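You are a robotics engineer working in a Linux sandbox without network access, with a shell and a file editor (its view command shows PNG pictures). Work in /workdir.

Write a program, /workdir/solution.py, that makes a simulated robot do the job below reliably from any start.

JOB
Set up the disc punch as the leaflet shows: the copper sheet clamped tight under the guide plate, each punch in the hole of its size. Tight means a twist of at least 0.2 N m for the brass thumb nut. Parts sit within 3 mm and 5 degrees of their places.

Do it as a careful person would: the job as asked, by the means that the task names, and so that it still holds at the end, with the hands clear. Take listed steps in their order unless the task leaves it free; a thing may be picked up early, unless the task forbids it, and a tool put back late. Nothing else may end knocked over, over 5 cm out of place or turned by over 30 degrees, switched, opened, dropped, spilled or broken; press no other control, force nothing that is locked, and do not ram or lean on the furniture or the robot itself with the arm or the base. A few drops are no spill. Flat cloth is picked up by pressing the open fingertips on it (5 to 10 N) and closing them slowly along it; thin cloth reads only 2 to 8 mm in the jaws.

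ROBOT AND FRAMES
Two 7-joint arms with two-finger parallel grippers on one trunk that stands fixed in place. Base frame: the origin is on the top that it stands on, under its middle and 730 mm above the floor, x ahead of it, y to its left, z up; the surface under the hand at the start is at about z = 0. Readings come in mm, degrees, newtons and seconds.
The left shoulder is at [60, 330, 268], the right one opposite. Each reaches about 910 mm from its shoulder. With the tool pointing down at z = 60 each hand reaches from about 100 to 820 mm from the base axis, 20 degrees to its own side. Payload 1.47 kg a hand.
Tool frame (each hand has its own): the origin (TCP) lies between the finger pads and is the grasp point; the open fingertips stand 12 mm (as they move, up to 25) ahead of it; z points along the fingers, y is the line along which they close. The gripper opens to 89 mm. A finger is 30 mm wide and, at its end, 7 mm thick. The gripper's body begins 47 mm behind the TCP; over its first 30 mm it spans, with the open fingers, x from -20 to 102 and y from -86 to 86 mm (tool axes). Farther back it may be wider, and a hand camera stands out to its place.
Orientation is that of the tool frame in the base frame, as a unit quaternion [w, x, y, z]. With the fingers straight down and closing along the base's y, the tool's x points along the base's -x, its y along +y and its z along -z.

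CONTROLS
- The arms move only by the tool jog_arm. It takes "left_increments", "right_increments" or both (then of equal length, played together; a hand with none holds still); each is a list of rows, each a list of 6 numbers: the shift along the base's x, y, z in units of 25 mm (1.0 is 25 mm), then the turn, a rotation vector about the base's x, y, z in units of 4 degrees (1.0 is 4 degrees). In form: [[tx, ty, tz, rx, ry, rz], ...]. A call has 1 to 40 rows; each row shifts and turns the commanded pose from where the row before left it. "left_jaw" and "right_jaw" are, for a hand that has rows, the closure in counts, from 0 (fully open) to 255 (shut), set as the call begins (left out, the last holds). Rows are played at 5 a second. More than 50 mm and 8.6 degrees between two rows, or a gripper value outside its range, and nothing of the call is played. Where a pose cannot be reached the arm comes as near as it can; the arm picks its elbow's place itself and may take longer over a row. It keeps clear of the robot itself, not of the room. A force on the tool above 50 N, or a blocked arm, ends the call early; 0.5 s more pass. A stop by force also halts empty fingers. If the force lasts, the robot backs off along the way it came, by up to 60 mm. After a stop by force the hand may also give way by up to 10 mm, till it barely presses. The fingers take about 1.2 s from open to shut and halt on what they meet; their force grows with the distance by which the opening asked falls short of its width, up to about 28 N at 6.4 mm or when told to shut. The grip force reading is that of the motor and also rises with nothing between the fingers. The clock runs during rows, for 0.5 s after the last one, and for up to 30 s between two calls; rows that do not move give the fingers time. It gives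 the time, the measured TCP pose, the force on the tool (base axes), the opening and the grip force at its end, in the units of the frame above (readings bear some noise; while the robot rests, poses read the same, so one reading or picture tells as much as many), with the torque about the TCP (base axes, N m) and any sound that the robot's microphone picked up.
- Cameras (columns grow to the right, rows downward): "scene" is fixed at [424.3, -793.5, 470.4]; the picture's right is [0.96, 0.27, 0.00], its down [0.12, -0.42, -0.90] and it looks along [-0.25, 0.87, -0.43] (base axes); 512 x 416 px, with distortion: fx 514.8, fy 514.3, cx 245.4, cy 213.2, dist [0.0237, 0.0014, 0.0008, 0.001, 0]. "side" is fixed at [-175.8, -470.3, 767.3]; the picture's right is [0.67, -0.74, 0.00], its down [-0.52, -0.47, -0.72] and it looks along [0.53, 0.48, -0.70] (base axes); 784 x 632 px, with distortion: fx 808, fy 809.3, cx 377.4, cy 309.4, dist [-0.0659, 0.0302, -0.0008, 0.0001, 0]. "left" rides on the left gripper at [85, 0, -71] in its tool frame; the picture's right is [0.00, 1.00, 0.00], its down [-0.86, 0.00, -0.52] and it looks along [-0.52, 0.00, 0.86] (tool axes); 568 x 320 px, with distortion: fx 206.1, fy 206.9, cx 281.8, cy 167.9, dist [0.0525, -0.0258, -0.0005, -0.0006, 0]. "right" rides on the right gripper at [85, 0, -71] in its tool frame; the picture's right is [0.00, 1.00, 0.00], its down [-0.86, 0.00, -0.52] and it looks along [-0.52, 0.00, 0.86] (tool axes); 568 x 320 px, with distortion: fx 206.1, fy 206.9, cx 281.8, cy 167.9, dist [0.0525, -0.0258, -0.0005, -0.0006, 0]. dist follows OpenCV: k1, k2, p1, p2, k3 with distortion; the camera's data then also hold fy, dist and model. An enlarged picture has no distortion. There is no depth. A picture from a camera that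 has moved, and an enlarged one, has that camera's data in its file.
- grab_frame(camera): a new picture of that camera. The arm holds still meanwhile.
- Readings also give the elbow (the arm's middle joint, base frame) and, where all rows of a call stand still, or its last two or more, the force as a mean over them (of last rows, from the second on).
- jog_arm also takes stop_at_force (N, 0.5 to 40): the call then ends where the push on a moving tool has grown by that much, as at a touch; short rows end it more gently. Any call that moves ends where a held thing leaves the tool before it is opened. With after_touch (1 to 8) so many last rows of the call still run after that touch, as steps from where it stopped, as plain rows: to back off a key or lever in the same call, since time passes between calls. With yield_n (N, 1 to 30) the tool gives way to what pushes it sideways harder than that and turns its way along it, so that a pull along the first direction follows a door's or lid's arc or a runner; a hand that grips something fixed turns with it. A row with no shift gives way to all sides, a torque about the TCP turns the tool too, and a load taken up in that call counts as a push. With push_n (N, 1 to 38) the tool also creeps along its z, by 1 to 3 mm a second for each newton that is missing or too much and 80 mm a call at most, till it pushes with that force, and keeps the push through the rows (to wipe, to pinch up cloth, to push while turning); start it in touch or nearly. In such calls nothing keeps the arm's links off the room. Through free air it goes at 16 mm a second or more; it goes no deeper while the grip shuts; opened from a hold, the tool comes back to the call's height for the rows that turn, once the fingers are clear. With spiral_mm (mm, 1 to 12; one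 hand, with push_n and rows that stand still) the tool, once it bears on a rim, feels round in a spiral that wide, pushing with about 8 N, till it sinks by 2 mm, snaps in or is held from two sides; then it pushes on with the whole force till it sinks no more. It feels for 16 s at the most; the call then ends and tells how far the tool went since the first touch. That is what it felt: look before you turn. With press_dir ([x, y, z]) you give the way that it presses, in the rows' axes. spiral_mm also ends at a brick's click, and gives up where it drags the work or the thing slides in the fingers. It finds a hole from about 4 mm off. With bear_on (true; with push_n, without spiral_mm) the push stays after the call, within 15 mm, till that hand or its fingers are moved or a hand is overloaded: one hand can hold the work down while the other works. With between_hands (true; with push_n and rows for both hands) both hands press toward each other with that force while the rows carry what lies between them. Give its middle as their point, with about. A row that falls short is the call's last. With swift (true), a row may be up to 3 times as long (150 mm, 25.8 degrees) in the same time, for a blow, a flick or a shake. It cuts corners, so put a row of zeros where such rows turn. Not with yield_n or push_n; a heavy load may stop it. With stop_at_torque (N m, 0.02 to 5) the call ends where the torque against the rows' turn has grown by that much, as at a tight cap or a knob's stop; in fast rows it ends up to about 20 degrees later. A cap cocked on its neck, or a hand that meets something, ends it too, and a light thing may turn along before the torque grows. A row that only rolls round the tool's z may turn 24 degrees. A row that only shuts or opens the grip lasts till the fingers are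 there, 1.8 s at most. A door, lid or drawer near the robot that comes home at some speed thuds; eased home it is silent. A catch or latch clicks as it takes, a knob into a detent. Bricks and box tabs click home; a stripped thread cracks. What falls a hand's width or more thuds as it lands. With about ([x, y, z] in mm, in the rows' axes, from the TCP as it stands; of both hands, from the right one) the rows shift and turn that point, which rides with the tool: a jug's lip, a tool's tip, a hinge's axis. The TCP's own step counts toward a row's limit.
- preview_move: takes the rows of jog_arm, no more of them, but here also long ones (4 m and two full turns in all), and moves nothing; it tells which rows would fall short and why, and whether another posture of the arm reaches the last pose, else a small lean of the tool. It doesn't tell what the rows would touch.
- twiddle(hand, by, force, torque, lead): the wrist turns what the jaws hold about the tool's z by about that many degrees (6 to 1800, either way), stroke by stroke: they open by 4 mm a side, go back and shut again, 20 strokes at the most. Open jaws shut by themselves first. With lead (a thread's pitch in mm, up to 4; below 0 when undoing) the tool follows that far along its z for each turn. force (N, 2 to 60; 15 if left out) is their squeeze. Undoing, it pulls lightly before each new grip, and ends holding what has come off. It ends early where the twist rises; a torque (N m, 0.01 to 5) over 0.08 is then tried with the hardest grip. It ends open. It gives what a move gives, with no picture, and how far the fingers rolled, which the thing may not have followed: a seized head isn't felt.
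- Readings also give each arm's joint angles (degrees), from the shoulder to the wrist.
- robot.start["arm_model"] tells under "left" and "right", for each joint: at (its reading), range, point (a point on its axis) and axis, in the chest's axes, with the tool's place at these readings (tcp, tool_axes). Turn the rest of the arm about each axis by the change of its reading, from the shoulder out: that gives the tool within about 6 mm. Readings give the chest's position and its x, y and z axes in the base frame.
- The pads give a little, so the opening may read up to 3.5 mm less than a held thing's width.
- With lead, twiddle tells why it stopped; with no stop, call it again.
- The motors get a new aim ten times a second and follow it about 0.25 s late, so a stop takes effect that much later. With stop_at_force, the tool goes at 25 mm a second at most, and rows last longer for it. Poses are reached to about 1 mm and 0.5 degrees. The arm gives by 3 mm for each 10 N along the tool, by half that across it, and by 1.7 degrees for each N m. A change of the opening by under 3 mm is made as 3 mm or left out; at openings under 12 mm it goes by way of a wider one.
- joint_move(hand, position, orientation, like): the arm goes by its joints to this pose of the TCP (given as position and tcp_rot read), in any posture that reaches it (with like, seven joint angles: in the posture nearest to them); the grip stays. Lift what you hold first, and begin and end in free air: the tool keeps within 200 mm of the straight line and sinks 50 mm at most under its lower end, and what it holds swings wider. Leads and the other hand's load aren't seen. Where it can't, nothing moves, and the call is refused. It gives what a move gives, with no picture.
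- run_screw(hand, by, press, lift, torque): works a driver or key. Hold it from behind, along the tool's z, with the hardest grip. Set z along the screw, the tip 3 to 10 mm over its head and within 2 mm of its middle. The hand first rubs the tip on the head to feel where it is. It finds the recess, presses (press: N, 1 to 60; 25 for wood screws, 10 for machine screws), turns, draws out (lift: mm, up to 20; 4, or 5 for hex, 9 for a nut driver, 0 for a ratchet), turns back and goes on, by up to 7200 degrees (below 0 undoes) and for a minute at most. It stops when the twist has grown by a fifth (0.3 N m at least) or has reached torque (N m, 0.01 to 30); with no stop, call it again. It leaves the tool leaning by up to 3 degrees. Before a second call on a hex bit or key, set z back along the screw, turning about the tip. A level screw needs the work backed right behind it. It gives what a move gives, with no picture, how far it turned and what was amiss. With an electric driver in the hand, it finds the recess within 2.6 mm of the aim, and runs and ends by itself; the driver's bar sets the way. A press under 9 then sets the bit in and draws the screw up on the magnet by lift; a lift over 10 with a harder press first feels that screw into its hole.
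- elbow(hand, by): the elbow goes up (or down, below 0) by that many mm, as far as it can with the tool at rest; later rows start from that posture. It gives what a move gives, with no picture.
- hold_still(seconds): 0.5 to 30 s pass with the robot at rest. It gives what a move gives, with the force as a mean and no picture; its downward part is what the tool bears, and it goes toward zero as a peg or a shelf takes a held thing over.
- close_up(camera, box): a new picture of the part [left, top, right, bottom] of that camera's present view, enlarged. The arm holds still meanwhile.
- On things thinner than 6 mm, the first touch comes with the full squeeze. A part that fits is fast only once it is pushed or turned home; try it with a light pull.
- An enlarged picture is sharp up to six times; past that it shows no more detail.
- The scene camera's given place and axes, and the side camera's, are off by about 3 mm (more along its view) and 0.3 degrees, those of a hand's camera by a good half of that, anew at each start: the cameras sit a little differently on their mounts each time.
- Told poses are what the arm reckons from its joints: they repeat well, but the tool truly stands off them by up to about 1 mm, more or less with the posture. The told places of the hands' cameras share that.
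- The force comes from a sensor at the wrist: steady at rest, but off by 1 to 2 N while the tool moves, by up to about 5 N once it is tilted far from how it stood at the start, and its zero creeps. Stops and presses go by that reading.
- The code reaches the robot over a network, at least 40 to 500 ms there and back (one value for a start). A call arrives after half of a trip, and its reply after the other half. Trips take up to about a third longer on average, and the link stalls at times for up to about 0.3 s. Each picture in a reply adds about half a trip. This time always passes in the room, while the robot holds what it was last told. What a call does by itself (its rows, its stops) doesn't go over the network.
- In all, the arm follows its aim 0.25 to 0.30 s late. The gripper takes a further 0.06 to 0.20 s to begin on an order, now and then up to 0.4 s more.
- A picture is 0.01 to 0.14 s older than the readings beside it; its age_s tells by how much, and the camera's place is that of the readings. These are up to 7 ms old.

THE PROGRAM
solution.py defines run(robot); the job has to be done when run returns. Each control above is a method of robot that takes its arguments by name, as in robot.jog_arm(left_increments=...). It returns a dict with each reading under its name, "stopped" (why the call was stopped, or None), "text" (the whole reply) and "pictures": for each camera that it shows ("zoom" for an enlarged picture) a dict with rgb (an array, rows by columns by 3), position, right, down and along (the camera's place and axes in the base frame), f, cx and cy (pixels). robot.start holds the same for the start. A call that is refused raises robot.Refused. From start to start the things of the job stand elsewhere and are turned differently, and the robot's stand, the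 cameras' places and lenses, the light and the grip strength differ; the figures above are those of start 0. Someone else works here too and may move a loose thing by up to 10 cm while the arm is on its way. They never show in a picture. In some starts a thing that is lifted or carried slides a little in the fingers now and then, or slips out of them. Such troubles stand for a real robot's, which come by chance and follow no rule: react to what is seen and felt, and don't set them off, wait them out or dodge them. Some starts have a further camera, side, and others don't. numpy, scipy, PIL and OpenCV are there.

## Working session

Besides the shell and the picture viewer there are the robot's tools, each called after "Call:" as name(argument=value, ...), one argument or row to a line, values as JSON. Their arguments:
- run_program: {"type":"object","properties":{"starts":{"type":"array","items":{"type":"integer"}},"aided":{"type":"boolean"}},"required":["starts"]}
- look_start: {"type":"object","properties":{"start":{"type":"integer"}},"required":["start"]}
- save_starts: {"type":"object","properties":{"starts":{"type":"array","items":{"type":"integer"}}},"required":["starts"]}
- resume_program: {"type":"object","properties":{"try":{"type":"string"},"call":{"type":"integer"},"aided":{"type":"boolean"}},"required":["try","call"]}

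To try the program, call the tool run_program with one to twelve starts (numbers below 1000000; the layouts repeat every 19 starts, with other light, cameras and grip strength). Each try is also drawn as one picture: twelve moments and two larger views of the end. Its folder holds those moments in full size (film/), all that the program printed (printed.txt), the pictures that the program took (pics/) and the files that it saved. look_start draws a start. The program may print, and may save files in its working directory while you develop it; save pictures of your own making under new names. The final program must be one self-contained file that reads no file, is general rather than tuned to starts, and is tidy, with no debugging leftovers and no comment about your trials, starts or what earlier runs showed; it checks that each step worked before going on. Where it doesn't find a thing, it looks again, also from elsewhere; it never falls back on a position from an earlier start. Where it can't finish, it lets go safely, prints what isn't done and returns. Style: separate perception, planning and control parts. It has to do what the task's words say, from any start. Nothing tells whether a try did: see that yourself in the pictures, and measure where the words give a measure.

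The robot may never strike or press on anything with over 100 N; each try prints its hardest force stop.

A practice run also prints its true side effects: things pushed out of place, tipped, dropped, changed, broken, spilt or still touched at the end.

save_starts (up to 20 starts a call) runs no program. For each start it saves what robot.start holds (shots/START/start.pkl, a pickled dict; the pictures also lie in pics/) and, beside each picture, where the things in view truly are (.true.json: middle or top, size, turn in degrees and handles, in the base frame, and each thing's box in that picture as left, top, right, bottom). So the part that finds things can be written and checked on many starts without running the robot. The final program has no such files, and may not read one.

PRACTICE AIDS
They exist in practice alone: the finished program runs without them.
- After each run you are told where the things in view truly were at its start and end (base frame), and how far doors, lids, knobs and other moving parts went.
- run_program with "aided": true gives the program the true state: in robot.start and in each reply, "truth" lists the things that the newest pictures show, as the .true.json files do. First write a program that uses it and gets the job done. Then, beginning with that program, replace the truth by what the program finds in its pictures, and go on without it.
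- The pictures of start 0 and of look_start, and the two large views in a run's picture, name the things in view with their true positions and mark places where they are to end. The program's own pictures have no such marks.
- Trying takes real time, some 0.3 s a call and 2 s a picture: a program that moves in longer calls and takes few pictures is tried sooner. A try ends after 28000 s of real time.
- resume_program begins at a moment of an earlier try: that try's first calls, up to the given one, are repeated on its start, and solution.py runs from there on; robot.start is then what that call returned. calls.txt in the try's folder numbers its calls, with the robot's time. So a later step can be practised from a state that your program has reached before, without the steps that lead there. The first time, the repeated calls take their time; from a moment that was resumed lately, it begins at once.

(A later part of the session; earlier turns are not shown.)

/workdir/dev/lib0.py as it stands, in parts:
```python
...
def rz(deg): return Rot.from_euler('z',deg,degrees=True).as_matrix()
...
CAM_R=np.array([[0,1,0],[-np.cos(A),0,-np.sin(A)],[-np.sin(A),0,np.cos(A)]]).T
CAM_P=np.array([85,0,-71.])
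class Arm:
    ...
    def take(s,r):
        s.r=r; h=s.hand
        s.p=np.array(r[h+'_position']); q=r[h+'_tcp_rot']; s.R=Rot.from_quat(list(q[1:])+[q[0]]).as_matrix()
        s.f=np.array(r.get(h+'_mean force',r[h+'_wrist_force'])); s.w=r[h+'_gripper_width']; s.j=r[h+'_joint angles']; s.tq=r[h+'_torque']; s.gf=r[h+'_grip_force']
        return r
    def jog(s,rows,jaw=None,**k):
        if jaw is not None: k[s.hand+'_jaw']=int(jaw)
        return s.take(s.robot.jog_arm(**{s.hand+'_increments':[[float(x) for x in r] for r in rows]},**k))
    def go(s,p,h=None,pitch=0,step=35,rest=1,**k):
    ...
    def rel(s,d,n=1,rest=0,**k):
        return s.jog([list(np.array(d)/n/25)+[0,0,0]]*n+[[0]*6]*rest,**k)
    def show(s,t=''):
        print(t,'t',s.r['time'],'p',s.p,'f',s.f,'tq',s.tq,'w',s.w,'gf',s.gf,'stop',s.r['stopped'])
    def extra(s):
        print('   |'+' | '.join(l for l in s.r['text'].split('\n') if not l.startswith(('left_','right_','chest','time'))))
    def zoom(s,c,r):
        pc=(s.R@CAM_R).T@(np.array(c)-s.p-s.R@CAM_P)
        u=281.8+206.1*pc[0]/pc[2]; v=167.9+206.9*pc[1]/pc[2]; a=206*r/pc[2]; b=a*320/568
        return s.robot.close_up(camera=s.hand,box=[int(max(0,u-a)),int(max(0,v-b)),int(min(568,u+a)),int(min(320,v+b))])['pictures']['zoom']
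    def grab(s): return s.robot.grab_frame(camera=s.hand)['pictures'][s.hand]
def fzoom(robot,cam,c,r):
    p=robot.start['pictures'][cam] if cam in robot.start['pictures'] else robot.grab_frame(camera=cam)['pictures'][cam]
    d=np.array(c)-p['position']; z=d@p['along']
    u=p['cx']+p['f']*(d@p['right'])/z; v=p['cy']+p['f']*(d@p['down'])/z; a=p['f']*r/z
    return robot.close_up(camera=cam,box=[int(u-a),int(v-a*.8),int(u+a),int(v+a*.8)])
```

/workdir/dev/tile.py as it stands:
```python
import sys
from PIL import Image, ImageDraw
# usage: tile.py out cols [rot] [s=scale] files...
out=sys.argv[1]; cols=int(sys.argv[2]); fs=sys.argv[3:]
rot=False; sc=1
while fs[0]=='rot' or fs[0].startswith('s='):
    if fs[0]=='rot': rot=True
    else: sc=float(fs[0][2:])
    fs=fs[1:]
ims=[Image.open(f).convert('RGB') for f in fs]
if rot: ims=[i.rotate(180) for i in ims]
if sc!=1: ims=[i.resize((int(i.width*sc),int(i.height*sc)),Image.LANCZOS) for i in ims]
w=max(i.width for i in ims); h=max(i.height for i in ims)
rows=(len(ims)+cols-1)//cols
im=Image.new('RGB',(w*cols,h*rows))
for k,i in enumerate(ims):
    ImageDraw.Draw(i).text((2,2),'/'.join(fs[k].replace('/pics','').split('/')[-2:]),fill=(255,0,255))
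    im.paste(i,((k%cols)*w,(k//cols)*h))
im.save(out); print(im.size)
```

```bash
cd /workdir; ls runs/003_start1; grep -v '^   |$' runs/003_start1/printed.txt | cut -c1-420 | sed "s/'truth'.*//; s/ stop None//"
```

```text
calls.txt
film
film.png
log.pkl
pics
printed.txt
solution.py
0 t 2.6 p [350.  -48.1 109.4] f [-0.1  0.1 -0.1] tq [-0.01, -0.02, 0.0] w 88.7 gf 0.1
[32.6, 11.2, 20.4, 125.0, -5.6, 44.6, -123.3]
   |left joints allow a turn about the tool's z of: [50.0, -300.0]
0 t 4.1 p [390.1 -48.5 120.4] f [-0.3  0.2  0. ] tq [-0.03, -0.03, 0.01] w 88.7 gf 0.0
[30.7, 14.5, 19.1, 118.5, -6.4, 47.9, -126.5]
   |left joints allow a turn about the tool's z of: [50.0, -310.0]
45 t 6.5 p [342.1 -26.7 110.1] f [ 0.   0.1 -0.3] tq [0.0, 0.0, 0.0] w 88.7 gf 0.1
[34.9, 7.1, 16.9, 129.9, -2.5, 43.2, -81.7]
   |left joints allow a turn about the tool's z of: [90.0, -260.0]
90 t 8.8 p [319.9 -17.9 109.5] f [-0.3  0.3  0.1] tq [-0.04, -0.04, 0.0] w 88.7 gf 0.0
[37.4, 3.7, 15.8, 134.0, -0.9, 42.5, -36.1]
   |left joints allow a turn about the tool's z of: [140.0, -210.0]
135 t 11.1 p [298.2 -27.  111. ] f [-0.1  0.   0.1] tq [0.01, -0.01, 0.0] w 88.7 gf 0.0
[40.2, 2.7, 16.2, 134.8, -1.4, 42.8, 12.3]
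   |left joints allow a turn about the tool's z of: [180.0, -160.0]
180 t 13.4 p [289.9 -47.9 109.5] f [-0.2  0.  -0.2] tq [-0.01, -0.03, 0.0] w 88.7 gf 0.2
[43.0, 5.1, 15.8, 132.4, -2.4, 42.7, 60.4]
   |left joints allow a turn about the tool's z of: [240.0, -110.0]
180 t 14.9 p [250.  -48.5 119.8] f [-0.2  0.2 -0.1] tq [-0.03, -0.02, 0.0] w 88.7 gf 0.1
[45.1, 0.5, 18.2, 135.7, -0.3, 44.0, 63.8]
   |left joints allow a turn about the tool's z of: [230.0, -110.0]
225 t 17.2 p [298.9 -69.2 110.4] f [-0.3  0.2 -0.2] tq [-0.03, -0.04, 0.0] w 88.7 gf 0.1
[44.9, 8.9, 14.5, 127.5, -3.5, 44.0, 106.7]
   |left joints allow a turn about the tool's z of: [320.0, -70.0]
270 t 19.6 p [319.8 -78.6 109.6] f [-0.1  0.3 -0.1] tq [-0.05, -0.02, 0.0] w 88.7 gf 0.1
[48.1, 11.8, 9.8, 123.6, -3.0, 44.5, 149.6]
   |left joints allow a turn about the tool's z of: [360.0, -30.0]
180 t 23.1 p [280.3 -46.7  85.6] f [ 0.   0.2 -0.2] tq [-0.02, 0.0, 0.0] w 88.7 gf 0.0
[40.4, 7.2, 19.3, 134.8, -3.7, 38.5, 62.3]
   |left joints allow a turn about the tool's z of: [240.0, -110.0]
180 t 24.8 p [279.9 -48.1 180.5] f [-0.4 -0.3 -0.3] tq [0.04, -0.06, -0.01] w 88.7 gf 0.0
[39.7, -2.9, 19.9, 128.2, 1.3, 54.8, 58.8]
   |left joints allow a turn about the tool's z of: [230.0, -110.0]
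180 t 27.6 p [339.2 189.2  85. ] f [-0.2 -0.6 -0.1] tq [0.09, -0.03, 0.0] w 88.7 gf 0.1
[29.0, -15.4, -2.5, 159.7, -0.9, 35.5, 27.8]
   |left joints allow a turn about the tool's z of: [250.0, -190.0]
180 t 28.9 p [308.4 188.5 100. ] f [ 0.   0.  -0.2] tq [-0.01, 0.0, 0.0] w 88.7 gf 0.1
[30.1, -23.9, -0.2, 163.4, -0.7, 40.6, 30.3]
   |left joints allow a turn about the tool's z of: [250.0, -190.0]
135 t 31.2 p [358.2 209.8  99.9] f [-0.2  0.  -0.2] tq [0.0, -0.03, 0.0] w 88.7 gf 0.0
[33.8, -16.3, -12.4, 156.9, -5.8, 39.2, -18.6]
   |left joints allow a turn about the tool's z of: [200.0, -240.0]
90 t 33.5 p [379.6 218.5 100.1] f [-0.2  0.   0. ] tq [0.0, -0.04, 0.0] w 88.7 gf 0.0
[38.9, -13.2, -20.4, 153.5, -7.1, 39.4, -65.6]
   |left joints allow a turn about the tool's z of: [150.0, -250.0]
45 t 35.9 p [399.6 210.5  99.9] f [-0.4  0.  -0.3] tq [-0.01, -0.06, 0.0] w 88.7 gf 0.0
[44.3, -9.3, -25.3, 149.6, -6.4, 38.9, -110.6]
   |left joints allow a turn about the tool's z of: [100.0, -290.0]
0 t 38.2 p [418.6 188.7  84.8] f [-0.4 -0.1 -0.1] tq [0.01, -0.06, 0.0] w 88.7 gf 0.2
[48.3, -1.6, -26.8, 145.2, -1.4, 36.5, -157.5]
   |left joints allow a turn about the tool's z of: [10.0, -330.0]
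0 t 39.7 p [449.2 189.6 100.4] f [-0.4  0.2  0.1] tq [-0.05, -0.06, -0.01] w 88.7 gf 0.1
[47.2, 1.3, -27.3, 138.9, 0.8, 40.0, -160.7]
   |left joints allow a turn about the tool's z of: [10.0, -330.0]
[0.2, 0, 0] t 42.8 p [299.7  84.9  99.4] f [-0.3  0.2  0. ] tq [-0.03, -0.05, 0.0] w 88.7 gf 0.1
[0.2, 0, 0] t 43.6 p [299.7  84.9  99.5] f [-0.2  0.2  0. ] tq [-0.03, -0.03, 0.0] w 88.7 gf 0.0
[0.2, 0, 0] t 44.4 p [300.5  84.7  99.6] f [-0.2  0.2 -0.1] tq [-0.04, -0.03, 0.0] w 88.7 gf 0.0
[-0.2, 0, 0] t 45.2 p [300.5  84.6  99.6] f [-0.2  0.1 -0.1] tq [-0.02, -0.03, 0.0] w 88.7 gf 0.0
[-0.2, 0, 0] t 46.0 p [299.6  85.   99.4] f [-0.2  0.1  0. ] tq [-0.02, -0.03, 0.0] w 88.7 gf 0.0
[0, 0.3, 0] t 46.9 p [299.6  85.   99.4] f [0.  0.2 0. ] tq [-0.03, 0.0, 0.0] w 88.7 gf 0.0
[0, 0.3, 0] t 47.7 p [299.6  85.   99.4] f [0.  0.2 0. ] tq [-0.03, -0.01, 0.0] w 88.7 gf 0.0
[0, -0.3, 0] t 48.5 p [299.6  85.   99.4] f [-0.1  0.2  0.1] tq [-0.04, -0.02, 0.0] w 88.7 gf 0.1
[0, 0, 0] t 49.3 p [299.6  85.   99.4] f [-0.06  0.22  0.04] tq [-0.04, -0.01, 0.0] w 88.7 gf 0.1
[0, 0, 0] t 50.1 p [299.6  85.   99.4] f [-0.07  0.21  0.05] tq [-0.04, 0.01, 0.0] w 88.7 gf 0.2
 t 53.5 p [149.6  60.2  60.4] f [ 0.2  0.2 -0.4] tq [-0.03, 0.03, 0.0] w 88.7 gf 0.1
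0 t 54.3 p [149.7  60.1  60.5] f [ 0.18  0.12 -0.37] tq [-0.01, 0.03, 0.0] w 88.7 gf 0.0
touch t 59.5 p [150.5  59.7  12.3] f [0.  0.  0.3] tq [-0.03, 0.01, 0.02] w 88.7 gf 0.1 stop stopped in row 17 (left hand): the force on the tool changed by as much as was asked; the commanded pose now lies on the row's line, as far along as the tool got
   |left joints allow a turn about the tool's z of: [160.0, -200.0] | stopped in row 17 (left hand): the force on the tool changed by as much as was asked; the commanded pose now lies on the row's line, as far along as the tool got
still t 60.7 p [150.5  59.8  12.3] f [-0.11  0.01  0.08] tq [-0.03, 0.0, 0.01] w 88.7 gf 0.1
40 t 63.3 p [150.2  59.9  60. ] f [-0.26  0.17 -0.39] tq [-0.02, -0.03, 0.01] w 74.8 gf 0.1
touch t 68.0 p [149.5  60.   17.3] f [-0.4  0.   0.5] tq [0.0, -0.06, 0.01] w 74.8 gf 0.2 stop stopped in row 15 (left hand): the force on the tool changed by as much as was asked; the commanded pose now lies on the row's line, as far along as the tool got
   |left joints allow a turn about the tool's z of: [160.0, -200.0] | stopped in row 15 (left hand): the force on the tool changed by as much as was asked; the commanded pose now lies on the row's line, as far along as the tool got
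still t 69.2 p [149.5  60.   17.3] f [-0.49 -0.06  0.5 ] tq [0.01, -0.07, 0.01] w 74.8 gf 0.1
80 t 72.2 p [149.8  59.7  59.3] f [-0.24  0.36 -0.32] tq [-0.07, -0.04, 0.0] w 60.9 gf 0.0
touch t 76.6 p [150.8  60.1  20.9] f [-0.2  0.2  0.7] tq [-0.04, -0.02, 0.0] w 60.9 gf 0.1 stop stopped in row 13 (left hand): the force on the tool changed by as much as was asked; the commanded pose now lies on the row's line, as far along as the tool got
   |left joints allow a turn about the tool's z of: [160.0, -220.0] | stopped in row 13 (left hand): the force on the tool changed by as much as was asked; the commanded pose now lies on the row's line, as far along as the tool got
still t 77.8 p [150.8  60.2  20.9] f [-0.11 -0.09  0.59] tq [-0.03, -0.03, -0.01] w 60.9 gf 0.1
120 t 80.4 p [149.5  60.   59.9] f [-0.38  0.27 -0.18] tq [-0.03, -0.04, 0.0] w 46.7 gf 0.1
touch t 84.3 p [149.9  59.9  23.3] f [-0.6  0.3  0.5] tq [-0.04, -0.03, -0.01] w 46.7 gf 0.0 stop stopped in row 11 (left hand): the force on the tool changed by as much as was asked; the commanded pose now lies on the row's line, as far along as the tool got
   |left joints allow a turn about the tool's z of: [160.0, -220.0] | stopped in row 11 (left hand): the force on the tool changed by as much as was asked; the commanded pose now lies on the row's line, as far along as the tool got
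still t 85.5 p [150.   59.9  23.3] f [-0.48  0.25  0.23] tq [-0.02, -0.03, 0.0] w 46.7 gf 0.1
160 t 88.3 p [149.8  60.5  60.4] f [ 0.15  0.17 -0.45] tq [-0.01, 0.03, 0.0] w 32.8 gf 0.1
touch t 92.0 p [150.4  60.2  24.7] f [0.1 0.6 0.5] tq [-0.03, -0.01, 0.0] w 32.8 gf 0.0 stop stopped in row 10 (left hand): the force on the tool changed by as much as was asked; the commanded pose now lies on the row's line, as far along as the tool got
   |left joints allow a turn about the tool's z of: [160.0, -220.0] | stopped in row 10 (left hand): the force on the tool changed by as much as was asked; the commanded pose now lies on the row's line, as far along as the tool got
still t 93.2 p [150.4  60.1  24.7] f [-0.11  0.48  0.31] tq [-0.04, -0.03, 0.0] w 32.8 gf 0.2
190 t 95.8 p [150.   59.5  59.9] f [-0.17  0.21 -0.49] tq [-0.03, -0.03, 0.0] w 22.9 gf 0.0
touch t 99.5 p [150.   59.9  25.3] f [-0.1  0.1  0.3] tq [-0.02, -0.02, 0.0] w 22.9 gf 0.1 stop stopped in row 10 (left hand): the force on the tool changed by as much as was asked; the commanded pose now lies on the row's line, as far along as the tool got
   |left joints allow a turn about the tool's z of: [160.0, -220.0] | stopped in row 10 (left hand): the force on the tool changed by as much as was asked; the commanded pose now lies on the row's line, as far along as the tool got
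still t 100.8 p [150.   59.9  25.3] f [-0.21  0.04  0.3 ] tq [-0.04, -0.03, 0.0] w 22.9 gf 0.1
210 t 103.2 p [149.6  60.4  59.9] f [-0.03  0.15 -0.08] tq [-0.01, 0.0, 0.0] w 15.9 gf 0.1
touch t 106.7 p [150.4  59.9  25.1] f [-0.2  0.  -0.3] tq [-0.01, -0.03, 0.0] w 15.9 gf 0.1 stop stopped in row 9 (left hand): the force on the tool changed by as much as was asked; the commanded pose now lies on the row's line, as far along as the tool got
   |left joints allow a turn about the tool's z of: [160.0, -220.0] | stopped in row 9 (left hand): the force on the tool changed by as much as was asked; the commanded pose now lies on the row's line, as far along as the tool got
still t 107.9 p [150.4  59.9  25.2] f [-0.1   0.13 -0.32] tq [-0.03, 0.0, 0.0] w 15.9 gf 0.0
230 t 110.1 p [150.1  60.3  59.5] f [ 0.1   0.01 -0.31] tq [-0.01, 0.01, 0.0] w 8.1 gf 0.0
touch t 113.9 p [149.6  59.8  24.9] f [0.1 0.4 0.4] tq [-0.05, 0.0, 0.01] w 8.1 gf 0.0 stop stopped in row 10 (left hand): the force on the tool changed by as much as was asked; the commanded pose now lies on the row's line, as far along as the tool got
   |left joints allow a turn about the tool's z of: [160.0, -220.0] | stopped in row 10 (left hand): the force on the tool changed by as much as was asked; the commanded pose now lies on the row's line, as far along as the tool got
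still t 115.1 p [149.6  59.8  25. ] f [-0.02  0.45  0.25] tq [-0.04, 0.0, 0.0] w 8.1 gf 0.0
255 t 117.5 p [149.7  59.6  59.6] f [ 0.03  0.36 -0.17] tq [-0.06, -0.01, 0.0] w 0.0 gf 22.9
touch t 121.4 p [150.4  60.2  24.2] f [0.1 0.1 0.5] tq [-0.03, -0.01, 0.01] w 0.0 gf 22.6 stop stopped in row 10 (left hand): the force on the tool changed by as much as was asked; the commanded pose now lies on the row's line, as far along as the tool got
   |left joints allow a turn about the tool's z of: [160.0, -220.0] | stopped in row 10 (left hand): the force on the tool changed by as much as was asked; the commanded pose now lies on the row's line, as far along as the tool got
still t 122.6 p [150.4  60.2  24.2] f [-0.18  0.22  0.38] tq [-0.02, -0.02, 0.0] w 0.0 gf 22.6
{'stopped': None, 'text': "left hand would fall short: row 3 (row 3: the arm would meet the robot's body; short by 37.0 mm and 0.0 degrees; no clear posture reaches the last pose from here)", 'left hand would fall short': "row 3 (row 3: the arm would meet the robot's body; short by 37.0 mm and 0.0 degrees; no clear posture reaches the last pose from here)", 
{'stopped': None, 'text': 'every row is in reach', 'every row is in reach': '', 
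{'stopped': None, 'text': 'every row is in reach', 'every row is in reach': '', 
```

```bash
cd /workdir
cat > dev/geo.py <<'E'
import pickle,numpy as np,cv2,sys
sys.path.insert(0,'dev')
from lib0 import *
from scipy.optimize import least_squares
from scipy.ndimage import map_coordinates, gaussian_filter
log=pickle.load(open('runs/003_start1/log.pkl','rb'))
def cam(p,he=np.zeros(6)):
    R=np.array([p['right'],p['down'],p['along']]).T
    return p['position']+R@he[:3], R@Rot.from_rotvec(np.radians(he[3:])).as_matrix()
def proj(p,X,he=np.zeros(6)):
    c,R=cam(p,he); d=(X-c)@R
    return np.stack([p['cx']+p['f']*d[...,0]/d[...,2],p['cy']+p['f']*d[...,1]/d[...,2]],-1)
def ortho(p,c,z,w,h,s,he=np.zeros(6)):
    yy,xx=np.meshgrid(c[1]+w-np.arange(int(2*w*s))/s,c[0]+h-np.arange(int(2*h*s))/s)
    uv=proj(p,np.stack([xx,yy,0*xx+z],-1),he).astype(np.float32)
    return cv2.remap(p['rgb'],uv[...,0],uv[...,1],cv2.INTER_CUBIC)
if __name__=='__main__':
    for t,pp,R,p in log:
        c,Rc=cam(p); Rt=Rc@CAM_R.T
        print(t,Rt.T@(c-pp),Rot.from_matrix(R.T@Rt).as_rotvec(degrees=True),p['f'],p['rgb'].shape)
    ims=[ortho(log[i][3],(320,-48),25,105,45,3.7) for i in (0,5,3,9)]+[ortho(log[i][3],(379,189),27,105,45,3.7) for i in (11,16)]
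    cv2.imwrite('v/a.png',np.vstack([np.hstack(ims[i:i+2]) for i in (0,2,4)])[...,::-1])
E
python3 dev/geo.py
```

```text
die [ 85.92  -0.34 -70.88] [0.02 0.13 0.01] 423.1 (319, 568, 3)
die [ 85.51  -0.27 -70.49] [0.01 0.12 0.03] 395.6 (319, 568, 3)
die [ 85.76   0.2  -70.93] [-0.09  0.15  0.09] 312.0 (319, 568, 3)
die [ 85.65   0.54 -71.1 ] [0.01 0.12 0.04] 312.2 (319, 568, 3)
die [ 85.05   0.37 -70.95] [-0.08  0.11  0.03] 313.5 (319, 568, 3)
die [ 84.89   0.25 -70.75] [-0.02  0.01  0.04] 423.1 (319, 568, 3)
die [ 84.75   0.23 -70.96] [ 0.   -0.04  0.09] 394.2 (319, 568, 3)
die [ 84.36  -0.2  -70.76] [-0.01  0.01  0.09] 312.2 (319, 568, 3)
die [ 84.81  -0.71 -71.12] [ 0.11  0.01 -0.01] 309.4 (319, 568, 3)
die [ 84.54   0.11 -70.88] [-0.03 -0.05  0.04] 358.1 (319, 568, 3)
die [ 84.37   0.36 -70.58] [-0.08  0.04  0.04] 566.9 (319, 568, 3)
plate [ 84.35   0.11 -71.02] [0.03 0.01 0.14] 407.9 (319, 568, 3)
plate [ 84.89   0.15 -70.89] [ 0.05 -0.04 -0.01] 398.2 (319, 568, 3)
plate [ 84.87   0.38 -70.95] [-0.07 -0.01 -0.02] 311.7 (319, 568, 3)
plate [ 85.62   0.47 -71.16] [0.   0.09 0.07] 314.7 (319, 568, 3)
plate [ 85.79  -0.03 -70.97] [-0.03  0.12  0.05] 313.2 (319, 568, 3)
plate [ 85.73  -0.33 -71.  ] [0.06 0.04 0.05] 405.3 (319, 568, 3)
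plate [ 85.67  -0.25 -70.81] [ 0.04  0.18 -0.02] 399.4 (319, 568, 3)
```

View /workdir/v/a.png

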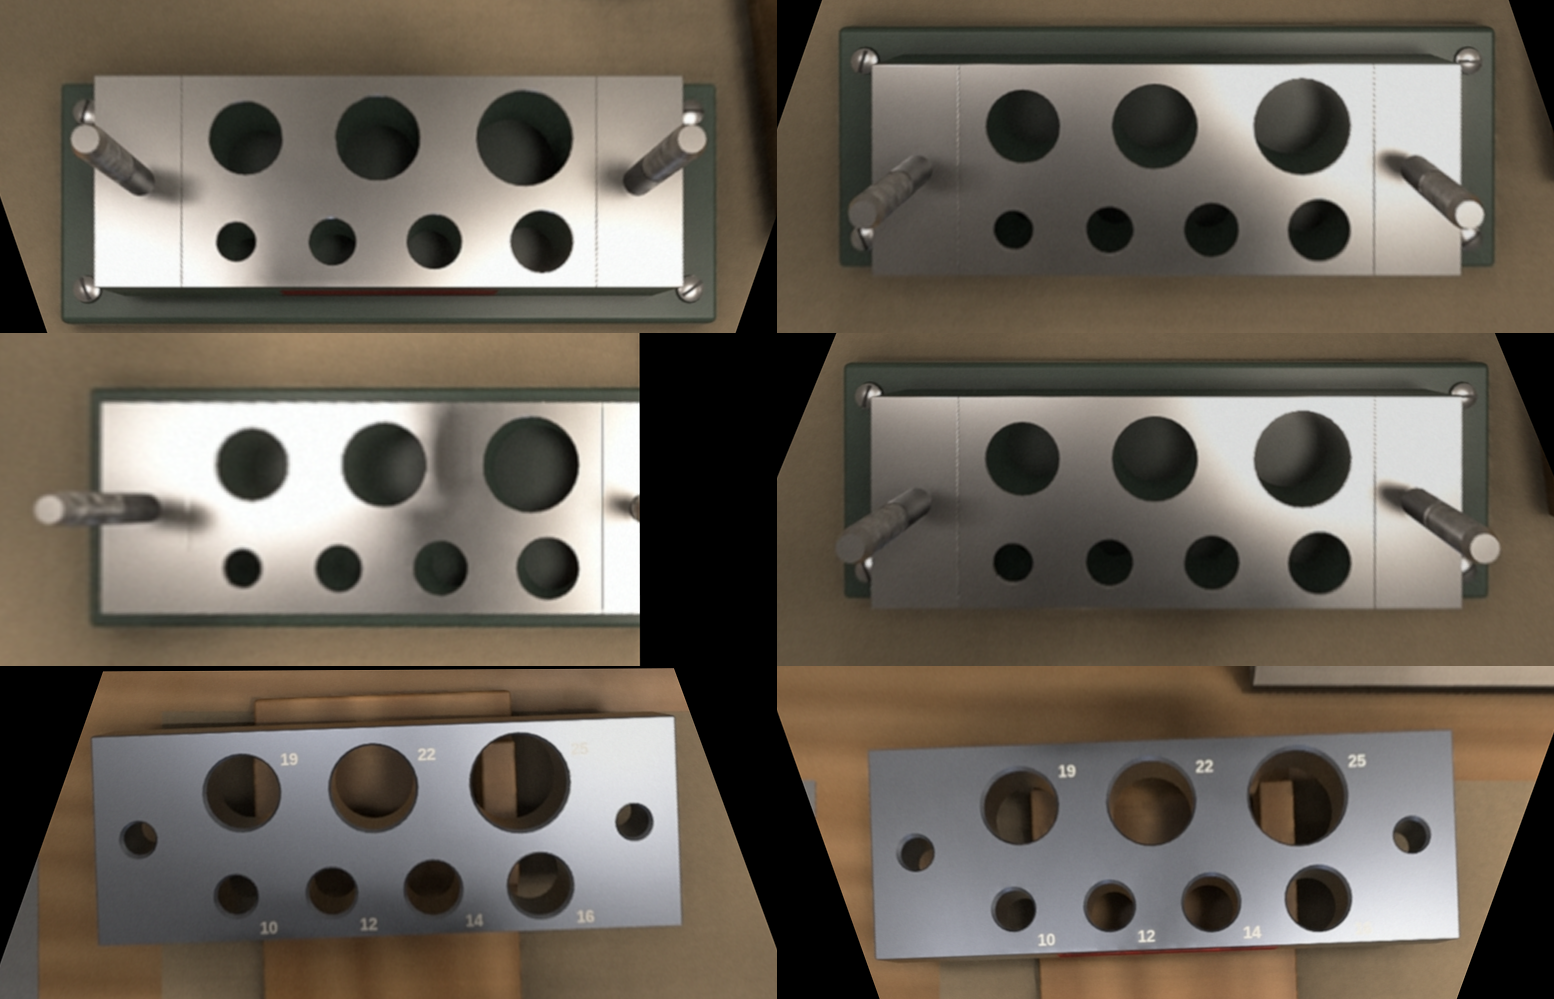

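```bash
cd /workdir && cat > dev/geo2.py <<'E'
from geo import *
import sys
useTCP=len(sys.argv)>1
if useTCP:
    for t,pp,R,p in log:
        Rc=R@CAM_R; p['position']=pp+R@CAM_P; p['right'],p['down'],p['along']=Rc.T
# model frame: u along the length (to the robot's right), v to the back
H0=np.array([[-39,11.5,9.6],[-3,11.5,11.1],[36,11.5,12.6],[-41,-16,5.1],[-15,-16,6.1],[12,-16,7.1],[41,-16,8.1]])
HP=np.vstack([H0+[0,0,.8],[[-66,0,5],[66,0,5]]])
def model(H,L,W):
    P=[];N=[];I=[]
    for i,(x,y,r) in enumerate(H):
        a=np.linspace(0,2*np.pi,40,endpoint=False); n=np.c_[np.cos(a),np.sin(a)]
        P.append([x,y]+r*n);N.append(n);I+=[i]*40
    t=np.linspace(-.9,.9,40)
    for n in ([1,0],[-1,0],[0,1],[0,-1]):
        n=np.array(n); P.append((n+np.outer(t,n[::-1]))*[L/2,W/2]); N.append(np.tile(-n,(40,1)));I+=[-1]*40
    return np.vstack(P),np.vstack(N),np.array(I)
def world(P,pose):
    return np.c_[P,0*P[:,0]]@rz(pose[3]).T+pose[:3]
def unpack(x):
    return x[:6],dict(die=(x[6:10],x[14:35].reshape(7,3),156,x[35]),plate=(x[10:14],x[36:63].reshape(9,3),156,x[63]))
x=np.r_[np.zeros(6),321,-48,27,-90,379,189,27,-88,H0.ravel(),56,HP.ravel(),56]
def measure(p,P,N,pose,he,rng):
    g=gaussian_filter(p['rgb'].astype(float).mean(2),.6)
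    s=np.arange(-rng,rng+.01,.1)
    Q=P[:,None]+N[:,None]*s[None,:,None]
    uv=proj(p,world(Q.reshape(-1,2),pose),he).reshape(len(P),len(s),2)
    v=map_coordinates(g,[uv[...,1],uv[...,0]],order=3,cval=np.nan)
    d=np.gradient(v,axis=1); ok=np.isfinite(d).all(1); d[~ok]=0
    k=d.argmax(1); ok&=(k>0)&(k<len(s)-1)&(d.max(1)>.8)
    return uv[np.arange(len(P)),k],ok
def back(p,uv,pose,he):
    c,R=cam(p,he); d=np.c_[(uv-[p['cx'],p['cy']])/p['f'],np.ones(len(uv))]@R.T
    X=c+d*((pose[2]-c[2])/d[:,2])[:,None]
    return ((X-pose[:3])@rz(pose[3]))[:,:2]
for rng in (3.5,2,1.2,.8):
    he,M=unpack(x); obs=[]
    for t,_,_,p in log:
        P,N,I=model(*M[t][1:]); obs.append(measure(p,P,N,M[t][0],he,rng))
    def res(x,sep=False):
        he,M=unpack(x); out=[]; mm={t:model(*M[t][1:]) for t in M}
        for (t,_,_,p),(uv,ok) in zip(log,obs):
            P,N,I=mm[t]; out.append(((back(p,uv,M[t][0],he)-P)*N).sum(1)[ok])
        return out if sep else np.concatenate(out+[he[:3]/1.5*.3,he[3:]/.2*.3])
    x=least_squares(res,x,loss='cauchy',f_scale=.25,max_nfev=20).x
he,M=unpack(x); print(he)
for t in M: print(t,*M[t])
for (t,_,_,p),(uv,ok) in zip(log,obs):
    P,N,I=model(*M[t][1:])
    f=lambda d:((back(p,uv,M[t][0]+d,he)-P)*N).sum(1)[ok]
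    r=least_squares(f,np.zeros(4),loss='cauchy',f_scale=.15); print(t,r.x,np.median(abs(r.fun)).round(3),ok.sum())
E
cd /workdir; PYTHONPATH=dev python3 dev/geo2.py; PYTHONPATH=dev python3 dev/geo2.py tcp | grep -v '^ \['
```

```text
Traceback (most recent call last):
  File "/workdir/dev/geo2.py", line 1, in <module>
    from geo import *
  File "/workdir/dev/geo.py", line 1, in <module>
    import pickle,numpy as np,cv2,sys
ModuleNotFoundError: No module named 'cv2'
Traceback (most recent call last):
  File "/workdir/dev/geo2.py", line 1, in <module>
    from geo import *
  File "/workdir/dev/geo.py", line 1, in <module>
    import pickle,numpy as np,cv2,sys
ModuleNotFoundError: No module named 'cv2'
```

```bash
cd /workdir; python3 dev/geo2.py; python3 dev/geo2.py tcp | grep -v '^ \['
```

```text
[ 0.49 -0.14  4.51 -0.1  -0.17 -0.04]
die [317.76 -48.05  24.02 -90.  ] [[-37.99  11.53   9.7 ]
 [ -2.99  11.52  11.23]
 [ 36.01  11.51  12.72]
 [-40.5  -15.96   5.14]
 [-14.98 -15.95   6.17]
 [ 12.01 -15.96   7.19]
 [ 40.51 -15.99   8.2 ]] 156 56.028008056127334
plate [377.7  189.67  24.44 -87.92] [[-38.29  11.72  10.51]
 [ -3.13  11.71  11.97]
 [ 36.09  11.73  13.48]
 [-40.2  -15.91   5.4 ]
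 [-15.22 -15.89   6.95]
 [ 11.91 -15.9    7.94]
 [ 40.6  -15.9    8.98]
 [-65.78   0.05   4.5 ]
 [ 66.23   0.16   5.06]] 156 55.51827351772264
die [-0.22  0.05  0.1   0.  ] 0.045 421
die [-0.12 -0.04 -0.1  -0.01] 0.072 425
die [-0.07  0.11  0.11  0.  ] 0.064 421
die [ 0.03 -0.17  0.13 -0.03] 0.058 390
die [ 0.22  0.07  0.25 -0.04] 0.058 413
die [0.08 0.01 0.19 0.01] 0.047 398
die [ 0.1  -0.06  0.13  0.01] 0.056 426
die [-0.03  0.03  0.07  0.01] 0.064 417
die [ 0.1   0.03  0.39 -0.02] 0.08 389
die [ 0.14 -0.04  0.1  -0.01] 0.035 408
die [-0.07 -0.    0.04  0.04] 0.05 436
plate [-0.27 -0.11 -0.05 -0.08] 0.084 468
plate [-0.01  0.11 -0.14  0.  ] 0.048 505
plate [-0.24  0.09 -0.27 -0.12] 0.071 399
plate [ 0.07 -0.02  0.03 -0.  ] 0.074 327
plate [ 0.01  0.02 -0.38  0.11] 0.095 396
plate [ 0.17 -0.18  0.01  0.02] 0.085 477
plate [ 0.12  0.09 -0.11  0.02] 0.068 500
[-0.15 -0.44  4.18 -0.15  0.02  0.01]
die [318.43 -47.69  24.37 -89.95] [[-37.99  11.51   9.69]
plate [378.29 189.89  24.51 -87.86] [[-38.35  11.74  10.51]
die [-0.06  0.   -0.02 -0.07] 0.056 421
die [-0.36 -0.17  0.08 -0.01] 0.063 426
die [ 0.09 -0.08 -0.08  0.04] 0.062 421
die [ 0.01 -0.05  0.02 -0.01] 0.064 390
die [ 0.03  0.06  0.11 -0.02] 0.058 413
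die [-0.17 -0.02  0.28 -0.03] 0.051 401
die [ 0.05 -0.06  0.    0.06] 0.058 426
die [0.01 0.24 0.12 0.05] 0.074 417
die [ 0.25  0.16  0.13 -0.06] 0.08 389
die [ 0.33 -0.12  0.1  -0.05] 0.048 408
die [0.03 0.07 0.28 0.05] 0.052 436
plate [ 0.04 -0.07  0.01  0.05] 0.077 462
plate [-0.13  0.03 -0.02 -0.03] 0.044 514
plate [-0.15 -0.05 -0.17 -0.11] 0.058 378
plate [ 0.1   0.22 -0.25  0.05] 0.083 310
plate [ 0.02  0.2  -0.38  0.09] 0.073 389
plate [ 0.05 -0.15  0.06 -0.03] 0.076 483
plate [ 0.15  0.09 -0.13 -0.01] 0.067 512
```

```bash
cd /workdir
cat dev/lib0.py - > solution.py <<'E'
def run(robot):
    L=Arm(robot,'left'); R=Arm(robot,'right')
    J=lambda w:int(round(255*(1-w/88.8)))
    L.go([278.4,186.8,110],92,jaw=J(72))
    L.go([278.4,186.8,40]); L.go([278.4,186.8,34.5]); L.show()
    for w in (62,59,56): L.jog([[0]*6]*2,jaw=J(w)); L.show(w)
    fzoom(robot,'scene',L.p,70)
    L.rel([0,0,20],n=3); L.go([278.4,186.8,110]); L.show('lift'); L.grab()
    L.go([318.4,-47.7,110],90); L.go([318.4,-47.7,85],90); L.show(); L.grab()
    L.go([318.4,-47.7,55],90); L.show(); L.grab()
    L.rel([0,0,-15],n=10,stop_at_force=3); L.show('touch'); fzoom(robot,'scene',L.p,70)
    L.jog([[0]*6],jaw=J(70)); L.show(); L.go([318.4,-47.7,110],90); L.grab()
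    # plate
    L.go([378.3,189.9,110],92.1,jaw=J(72))
    L.go([378.3,189.9,45]); L.go([378.3,189.9,37]); L.show()
    L.jog([[0]*6]*2,jaw=255); L.show('grip'); fzoom(robot,'scene',L.p,70)
    L.rel([0,0,20],n=3); L.go([378.3,189.9,110],rest=3); L.show('lift'); L.grab()
    L.go([318.4,-47.7,110],90); L.go([318.4,-47.7,85],90); L.show(); L.grab();  fzoom(robot,'side',L.p-[0,0,30],110)
    L.rel([0,0,-45],n=25,stop_at_force=6); L.show('touch'); L.extra(); fzoom(robot,'side',L.p-[0,0,30],110); L.grab()
    if L.p[2]<55:
        L.jog([[0]*6],jaw=J(70)); L.show(); L.go([318.4,-47.7,110],90); L.grab()
        # nut
        L.go([225.5,41.7,110],0,jaw=J(45)); L.zoom([225.5,41.7,10],40)
        L.go([225.5,41.7,29],0); L.jog([[0]*6]*2,jaw=255); L.show('grip nut'); fzoom(robot,'scene',L.p,70)
        L.go([225.5,41.7,110],rest=3); L.show(); L.zoom(L.p-[0,0,20],40)
        L.go([318.4,18.3,110]); L.go([318.4,18.3,92]); L.show(); L.zoom(L.p-[0,0,30],50); fzoom(robot,'scene',L.p,70)
        L.rel([0,0,-25],n=15,stop_at_force=5); L.show('touch'); L.extra(); L.zoom(L.p-[0,0,30],50); fzoom(robot,'scene',L.p,70)
        L.take(robot.twiddle(hand='left',by=1800,torque=0.3,lead=1.25)); L.show('tw'); L.extra(); L.zoom(L.p-[0,0,30],50); fzoom(robot,'scene',L.p,70)
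        print([t for t in robot.grab_frame(camera='left')['truth'] if t['name'][:3] in ('bra','cop','gui')])
    print(' '*2000)
E
```

```text
(no output)
```

Call:
run_program(
  starts=[1],
  aided=true,
)

```text
start 1: the program ran to its end; ended at 41 s after 35 calls; force stops 0; side effects: guide plate is still touched; picture: runs/004_start1/film.png
truly, at the start (base frame, mm): copper sheet middle [279.0, 186.0, 17.0], turned -88.0 degrees; guide plate middle [379.0, 189.0, 21.0], turned -88.0 degrees; ten millimetre punch middle [334.0, -222.0, 35.0], turned -82.0 degrees; twelve millimetre punch middle [344.0, -294.0, 35.0], turned -82.0 degrees; fourteen millimetre punch middle [339.0, -258.0, 35.0], turned -82.0 degrees; sixteen millimetre punch middle [195.0, -148.0, 30.0], turned 14.0 degrees; nineteen millimetre punch middle [190.0, -101.0, 30.0], turned -153.0 degrees; twenty-two millimetre punch middle [253.0, -241.0, 30.0], turned -147.0 degrees; twenty-five millimetre punch middle [211.0, -55.0, 30.0], turned 80.0 degrees; brass thumb nut middle [226.0, 41.0, 9.0], turned 95.0 degrees; brass thumb nut middle [397.0, -117.0, 9.0], turned 32.0 degrees; punch stand middle [360.0, -237.0, 10.0], turned -82.0 degrees; punch leaflet middle [532.0, -48.0, 133.0], turned -90.0 degrees; blue t-shirt middle [288.0, -548.0, 27.0], its own corners (two of the hem, then the upper outer ends) [[337.0, -493.0, 39.0], [338.0, -644.0, 6.0], [192.0, -563.0, 5.0], [320.0, -474.0, 31.0]], the middle of its top edge [333.0, -482.0, 6.0], 25% lying open; plate rest middle [329.0, 188.0, 8.0], turned -88.0 degrees; shirt tray middle [190.0, -556.0, 20.0], turned -90.0 degrees
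truly, at the end (base frame, mm): copper sheet middle [319.0, -48.0, 27.0], turned -90.0 degrees; guide plate middle [318.0, -48.0, 40.0], turned -90.0 degrees; ten millimetre punch middle [334.0, -222.0, 35.0], turned -82.0 degrees; twelve millimetre punch middle [344.0, -294.0, 35.0], turned -82.0 degrees; fourteen millimetre punch middle [339.0, -258.0, 35.0], turned -82.0 degrees; sixteen millimetre punch middle [195.0, -148.0, 30.0], turned 14.0 degrees; nineteen millimetre punch middle [190.0, -101.0, 30.0], turned -153.0 degrees; twenty-two millimetre punch middle [253.0, -241.0, 30.0], turned -147.0 degrees; twenty-five millimetre punch middle [211.0, -55.0, 30.0], turned 80.0 degrees; brass thumb nut middle [226.0, 41.0, 9.0], turned 95.0 degrees; brass thumb nut middle [397.0, -117.0, 9.0], turned 32.0 degrees; punch stand middle [360.0, -237.0, 10.0], turned -82.0 degrees; punch leaflet middle [532.0, -48.0, 133.0], turned -90.0 degrees; plate rest middle [329.0, 188.0, 8.0], turned -88.0 degrees; blue t-shirt middle [288.0, -548.0, 27.0], its own corners (two of the hem, then the upper outer ends) [[337.0, -493.0, 39.0], [338.0, -644.0, 6.0], [192.0, -563.0, 5.0], [320.0, -474.0, 31.0]], the middle of its top edge [333.0, -482.0, 6.0], 25% lying open; blue barrel bead middle [325.0, 353.0, 9.0], turned -90.0 degrees
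p None
touch t 41.1 p [318.4 -48.   55.8] f [-0.4 -0.4 -6. ] tq [-0.02, 0.01, -0.04] w 56.0 gf 27.7 stop stopped in row 19 (left hand): the force on the tool changed by as much as was asked; the commanded pose now lies on the row's line, as far along as the tool got
   |left joints allow a turn about the tool's z of: [180.0, -210.0] | stopped in row 19 (left hand): the force on the tool changed by as much as was asked; the commanded pose now lies on the row's line, as far along as the tool got
```

```bash
cd /workdir && cat > dev/pr.sh <<'E'
grep -v '^   |$' $1/printed.txt | sed "s/ stop None//; s/the force on the tool changed by as much as was asked; the commanded pose now lies on the row's line, as far along as the tool got/FORCE/g; s/left joints allow a turn about the tool's z of/turn/; s/right joints allow a turn about the tool's z of/turn/; s/  */ /g" | cut -c1-${2:-700}
E
sh dev/pr.sh runs/004_start1; P=runs/004_start1/pics; ls $P/*.png | tail -n +5 | xargs python3 dev/tile.py v/a.png 3 s=0.8
```

```text
 t 6.0 p [278.1 186.1 34.7] f [ 0. -0.1 0. ] tq [0.01, 0.01, 0.01] w 71.9 gf 0.0
62 t 7.6 p [278.1 186.1 34.7] f [ 0.04 -0.15 -0.03] tq [0.01, 0.0, 0.0] w 62.1 gf 0.1
59 t 8.6 p [278. 186.1 34.6] f [ 0.03 -0.18 -0.04] tq [0.01, 0.01, 0.0] w 58.9 gf 0.0
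56 t 9.6 p [278.1 186.1 34.6] f [ 0.04 -0.22 0.09] tq [0.04, 0.0, 0.0] w 58.0 gf 5.0
lift t 12.3 p [279.1 187.2 109.7] f [-0.3 0. -0.8] tq [-0.01, -0.05, 0.0] w 58.0 gf 5.2
 t 16.0 p [318.1 -48.1 85.4] f [-0.1 -0.1 -0.7] tq [0.01, -0.01, 0.0] w 58.0 gf 5.1
 t 17.4 p [318.6 -47.5 55. ] f [-0.2 0.1 -0.7] tq [-0.02, -0.03, 0.0] w 58.0 gf 4.6
touch t 19.9 p [318.8 -47.9 44.6] f [-0.1 0. -0.2] tq [-0.06, -0.05, 0.0] w 58.0 gf 5.2 stop stopped in row 9 (left hand): FORCE
 t 21.2 p [318.8 -47.9 44.5] f [-0.22 0.15 -0.04] tq [-0.01, -0.03, 0.0] w 69.6 gf 0.0
 t 27.7 p [378.2 189.9 36.7] f [-0.2 -0.4 0. ] tq [0.05, -0.03, 0.0] w 72.8 gf 0.0
grip t 29.3 p [378.3 189.9 36.7] f [-0.23 -0.35 0.03] tq [0.05, -0.02, 0.0] w 56.0 gf 27.7
lift t 32.4 p [378.2 189.9 109.7] f [ 0.11 0.2 -6.06] tq [-0.05, 0.02, 0.0] w 56.0 gf 27.1
 t 36.4 p [318.6 -47.8 85.7] f [-0.6 -0.1 -5.7] tq [-0.01, -0.09, 0.0] w 56.0 gf 27.7
touch t 41.1 p [318.4 -48. 55.8] f [-0.4 -0.4 -6. ] tq [-0.02, 0.01, -0.04] w 56.0 gf 27.7 stop stopped in row 19 (left hand): FORCE
 |turn: [180.0, -210.0] | stopped in row 19 (left hand): FORCE
 
(1881, 2032)
```

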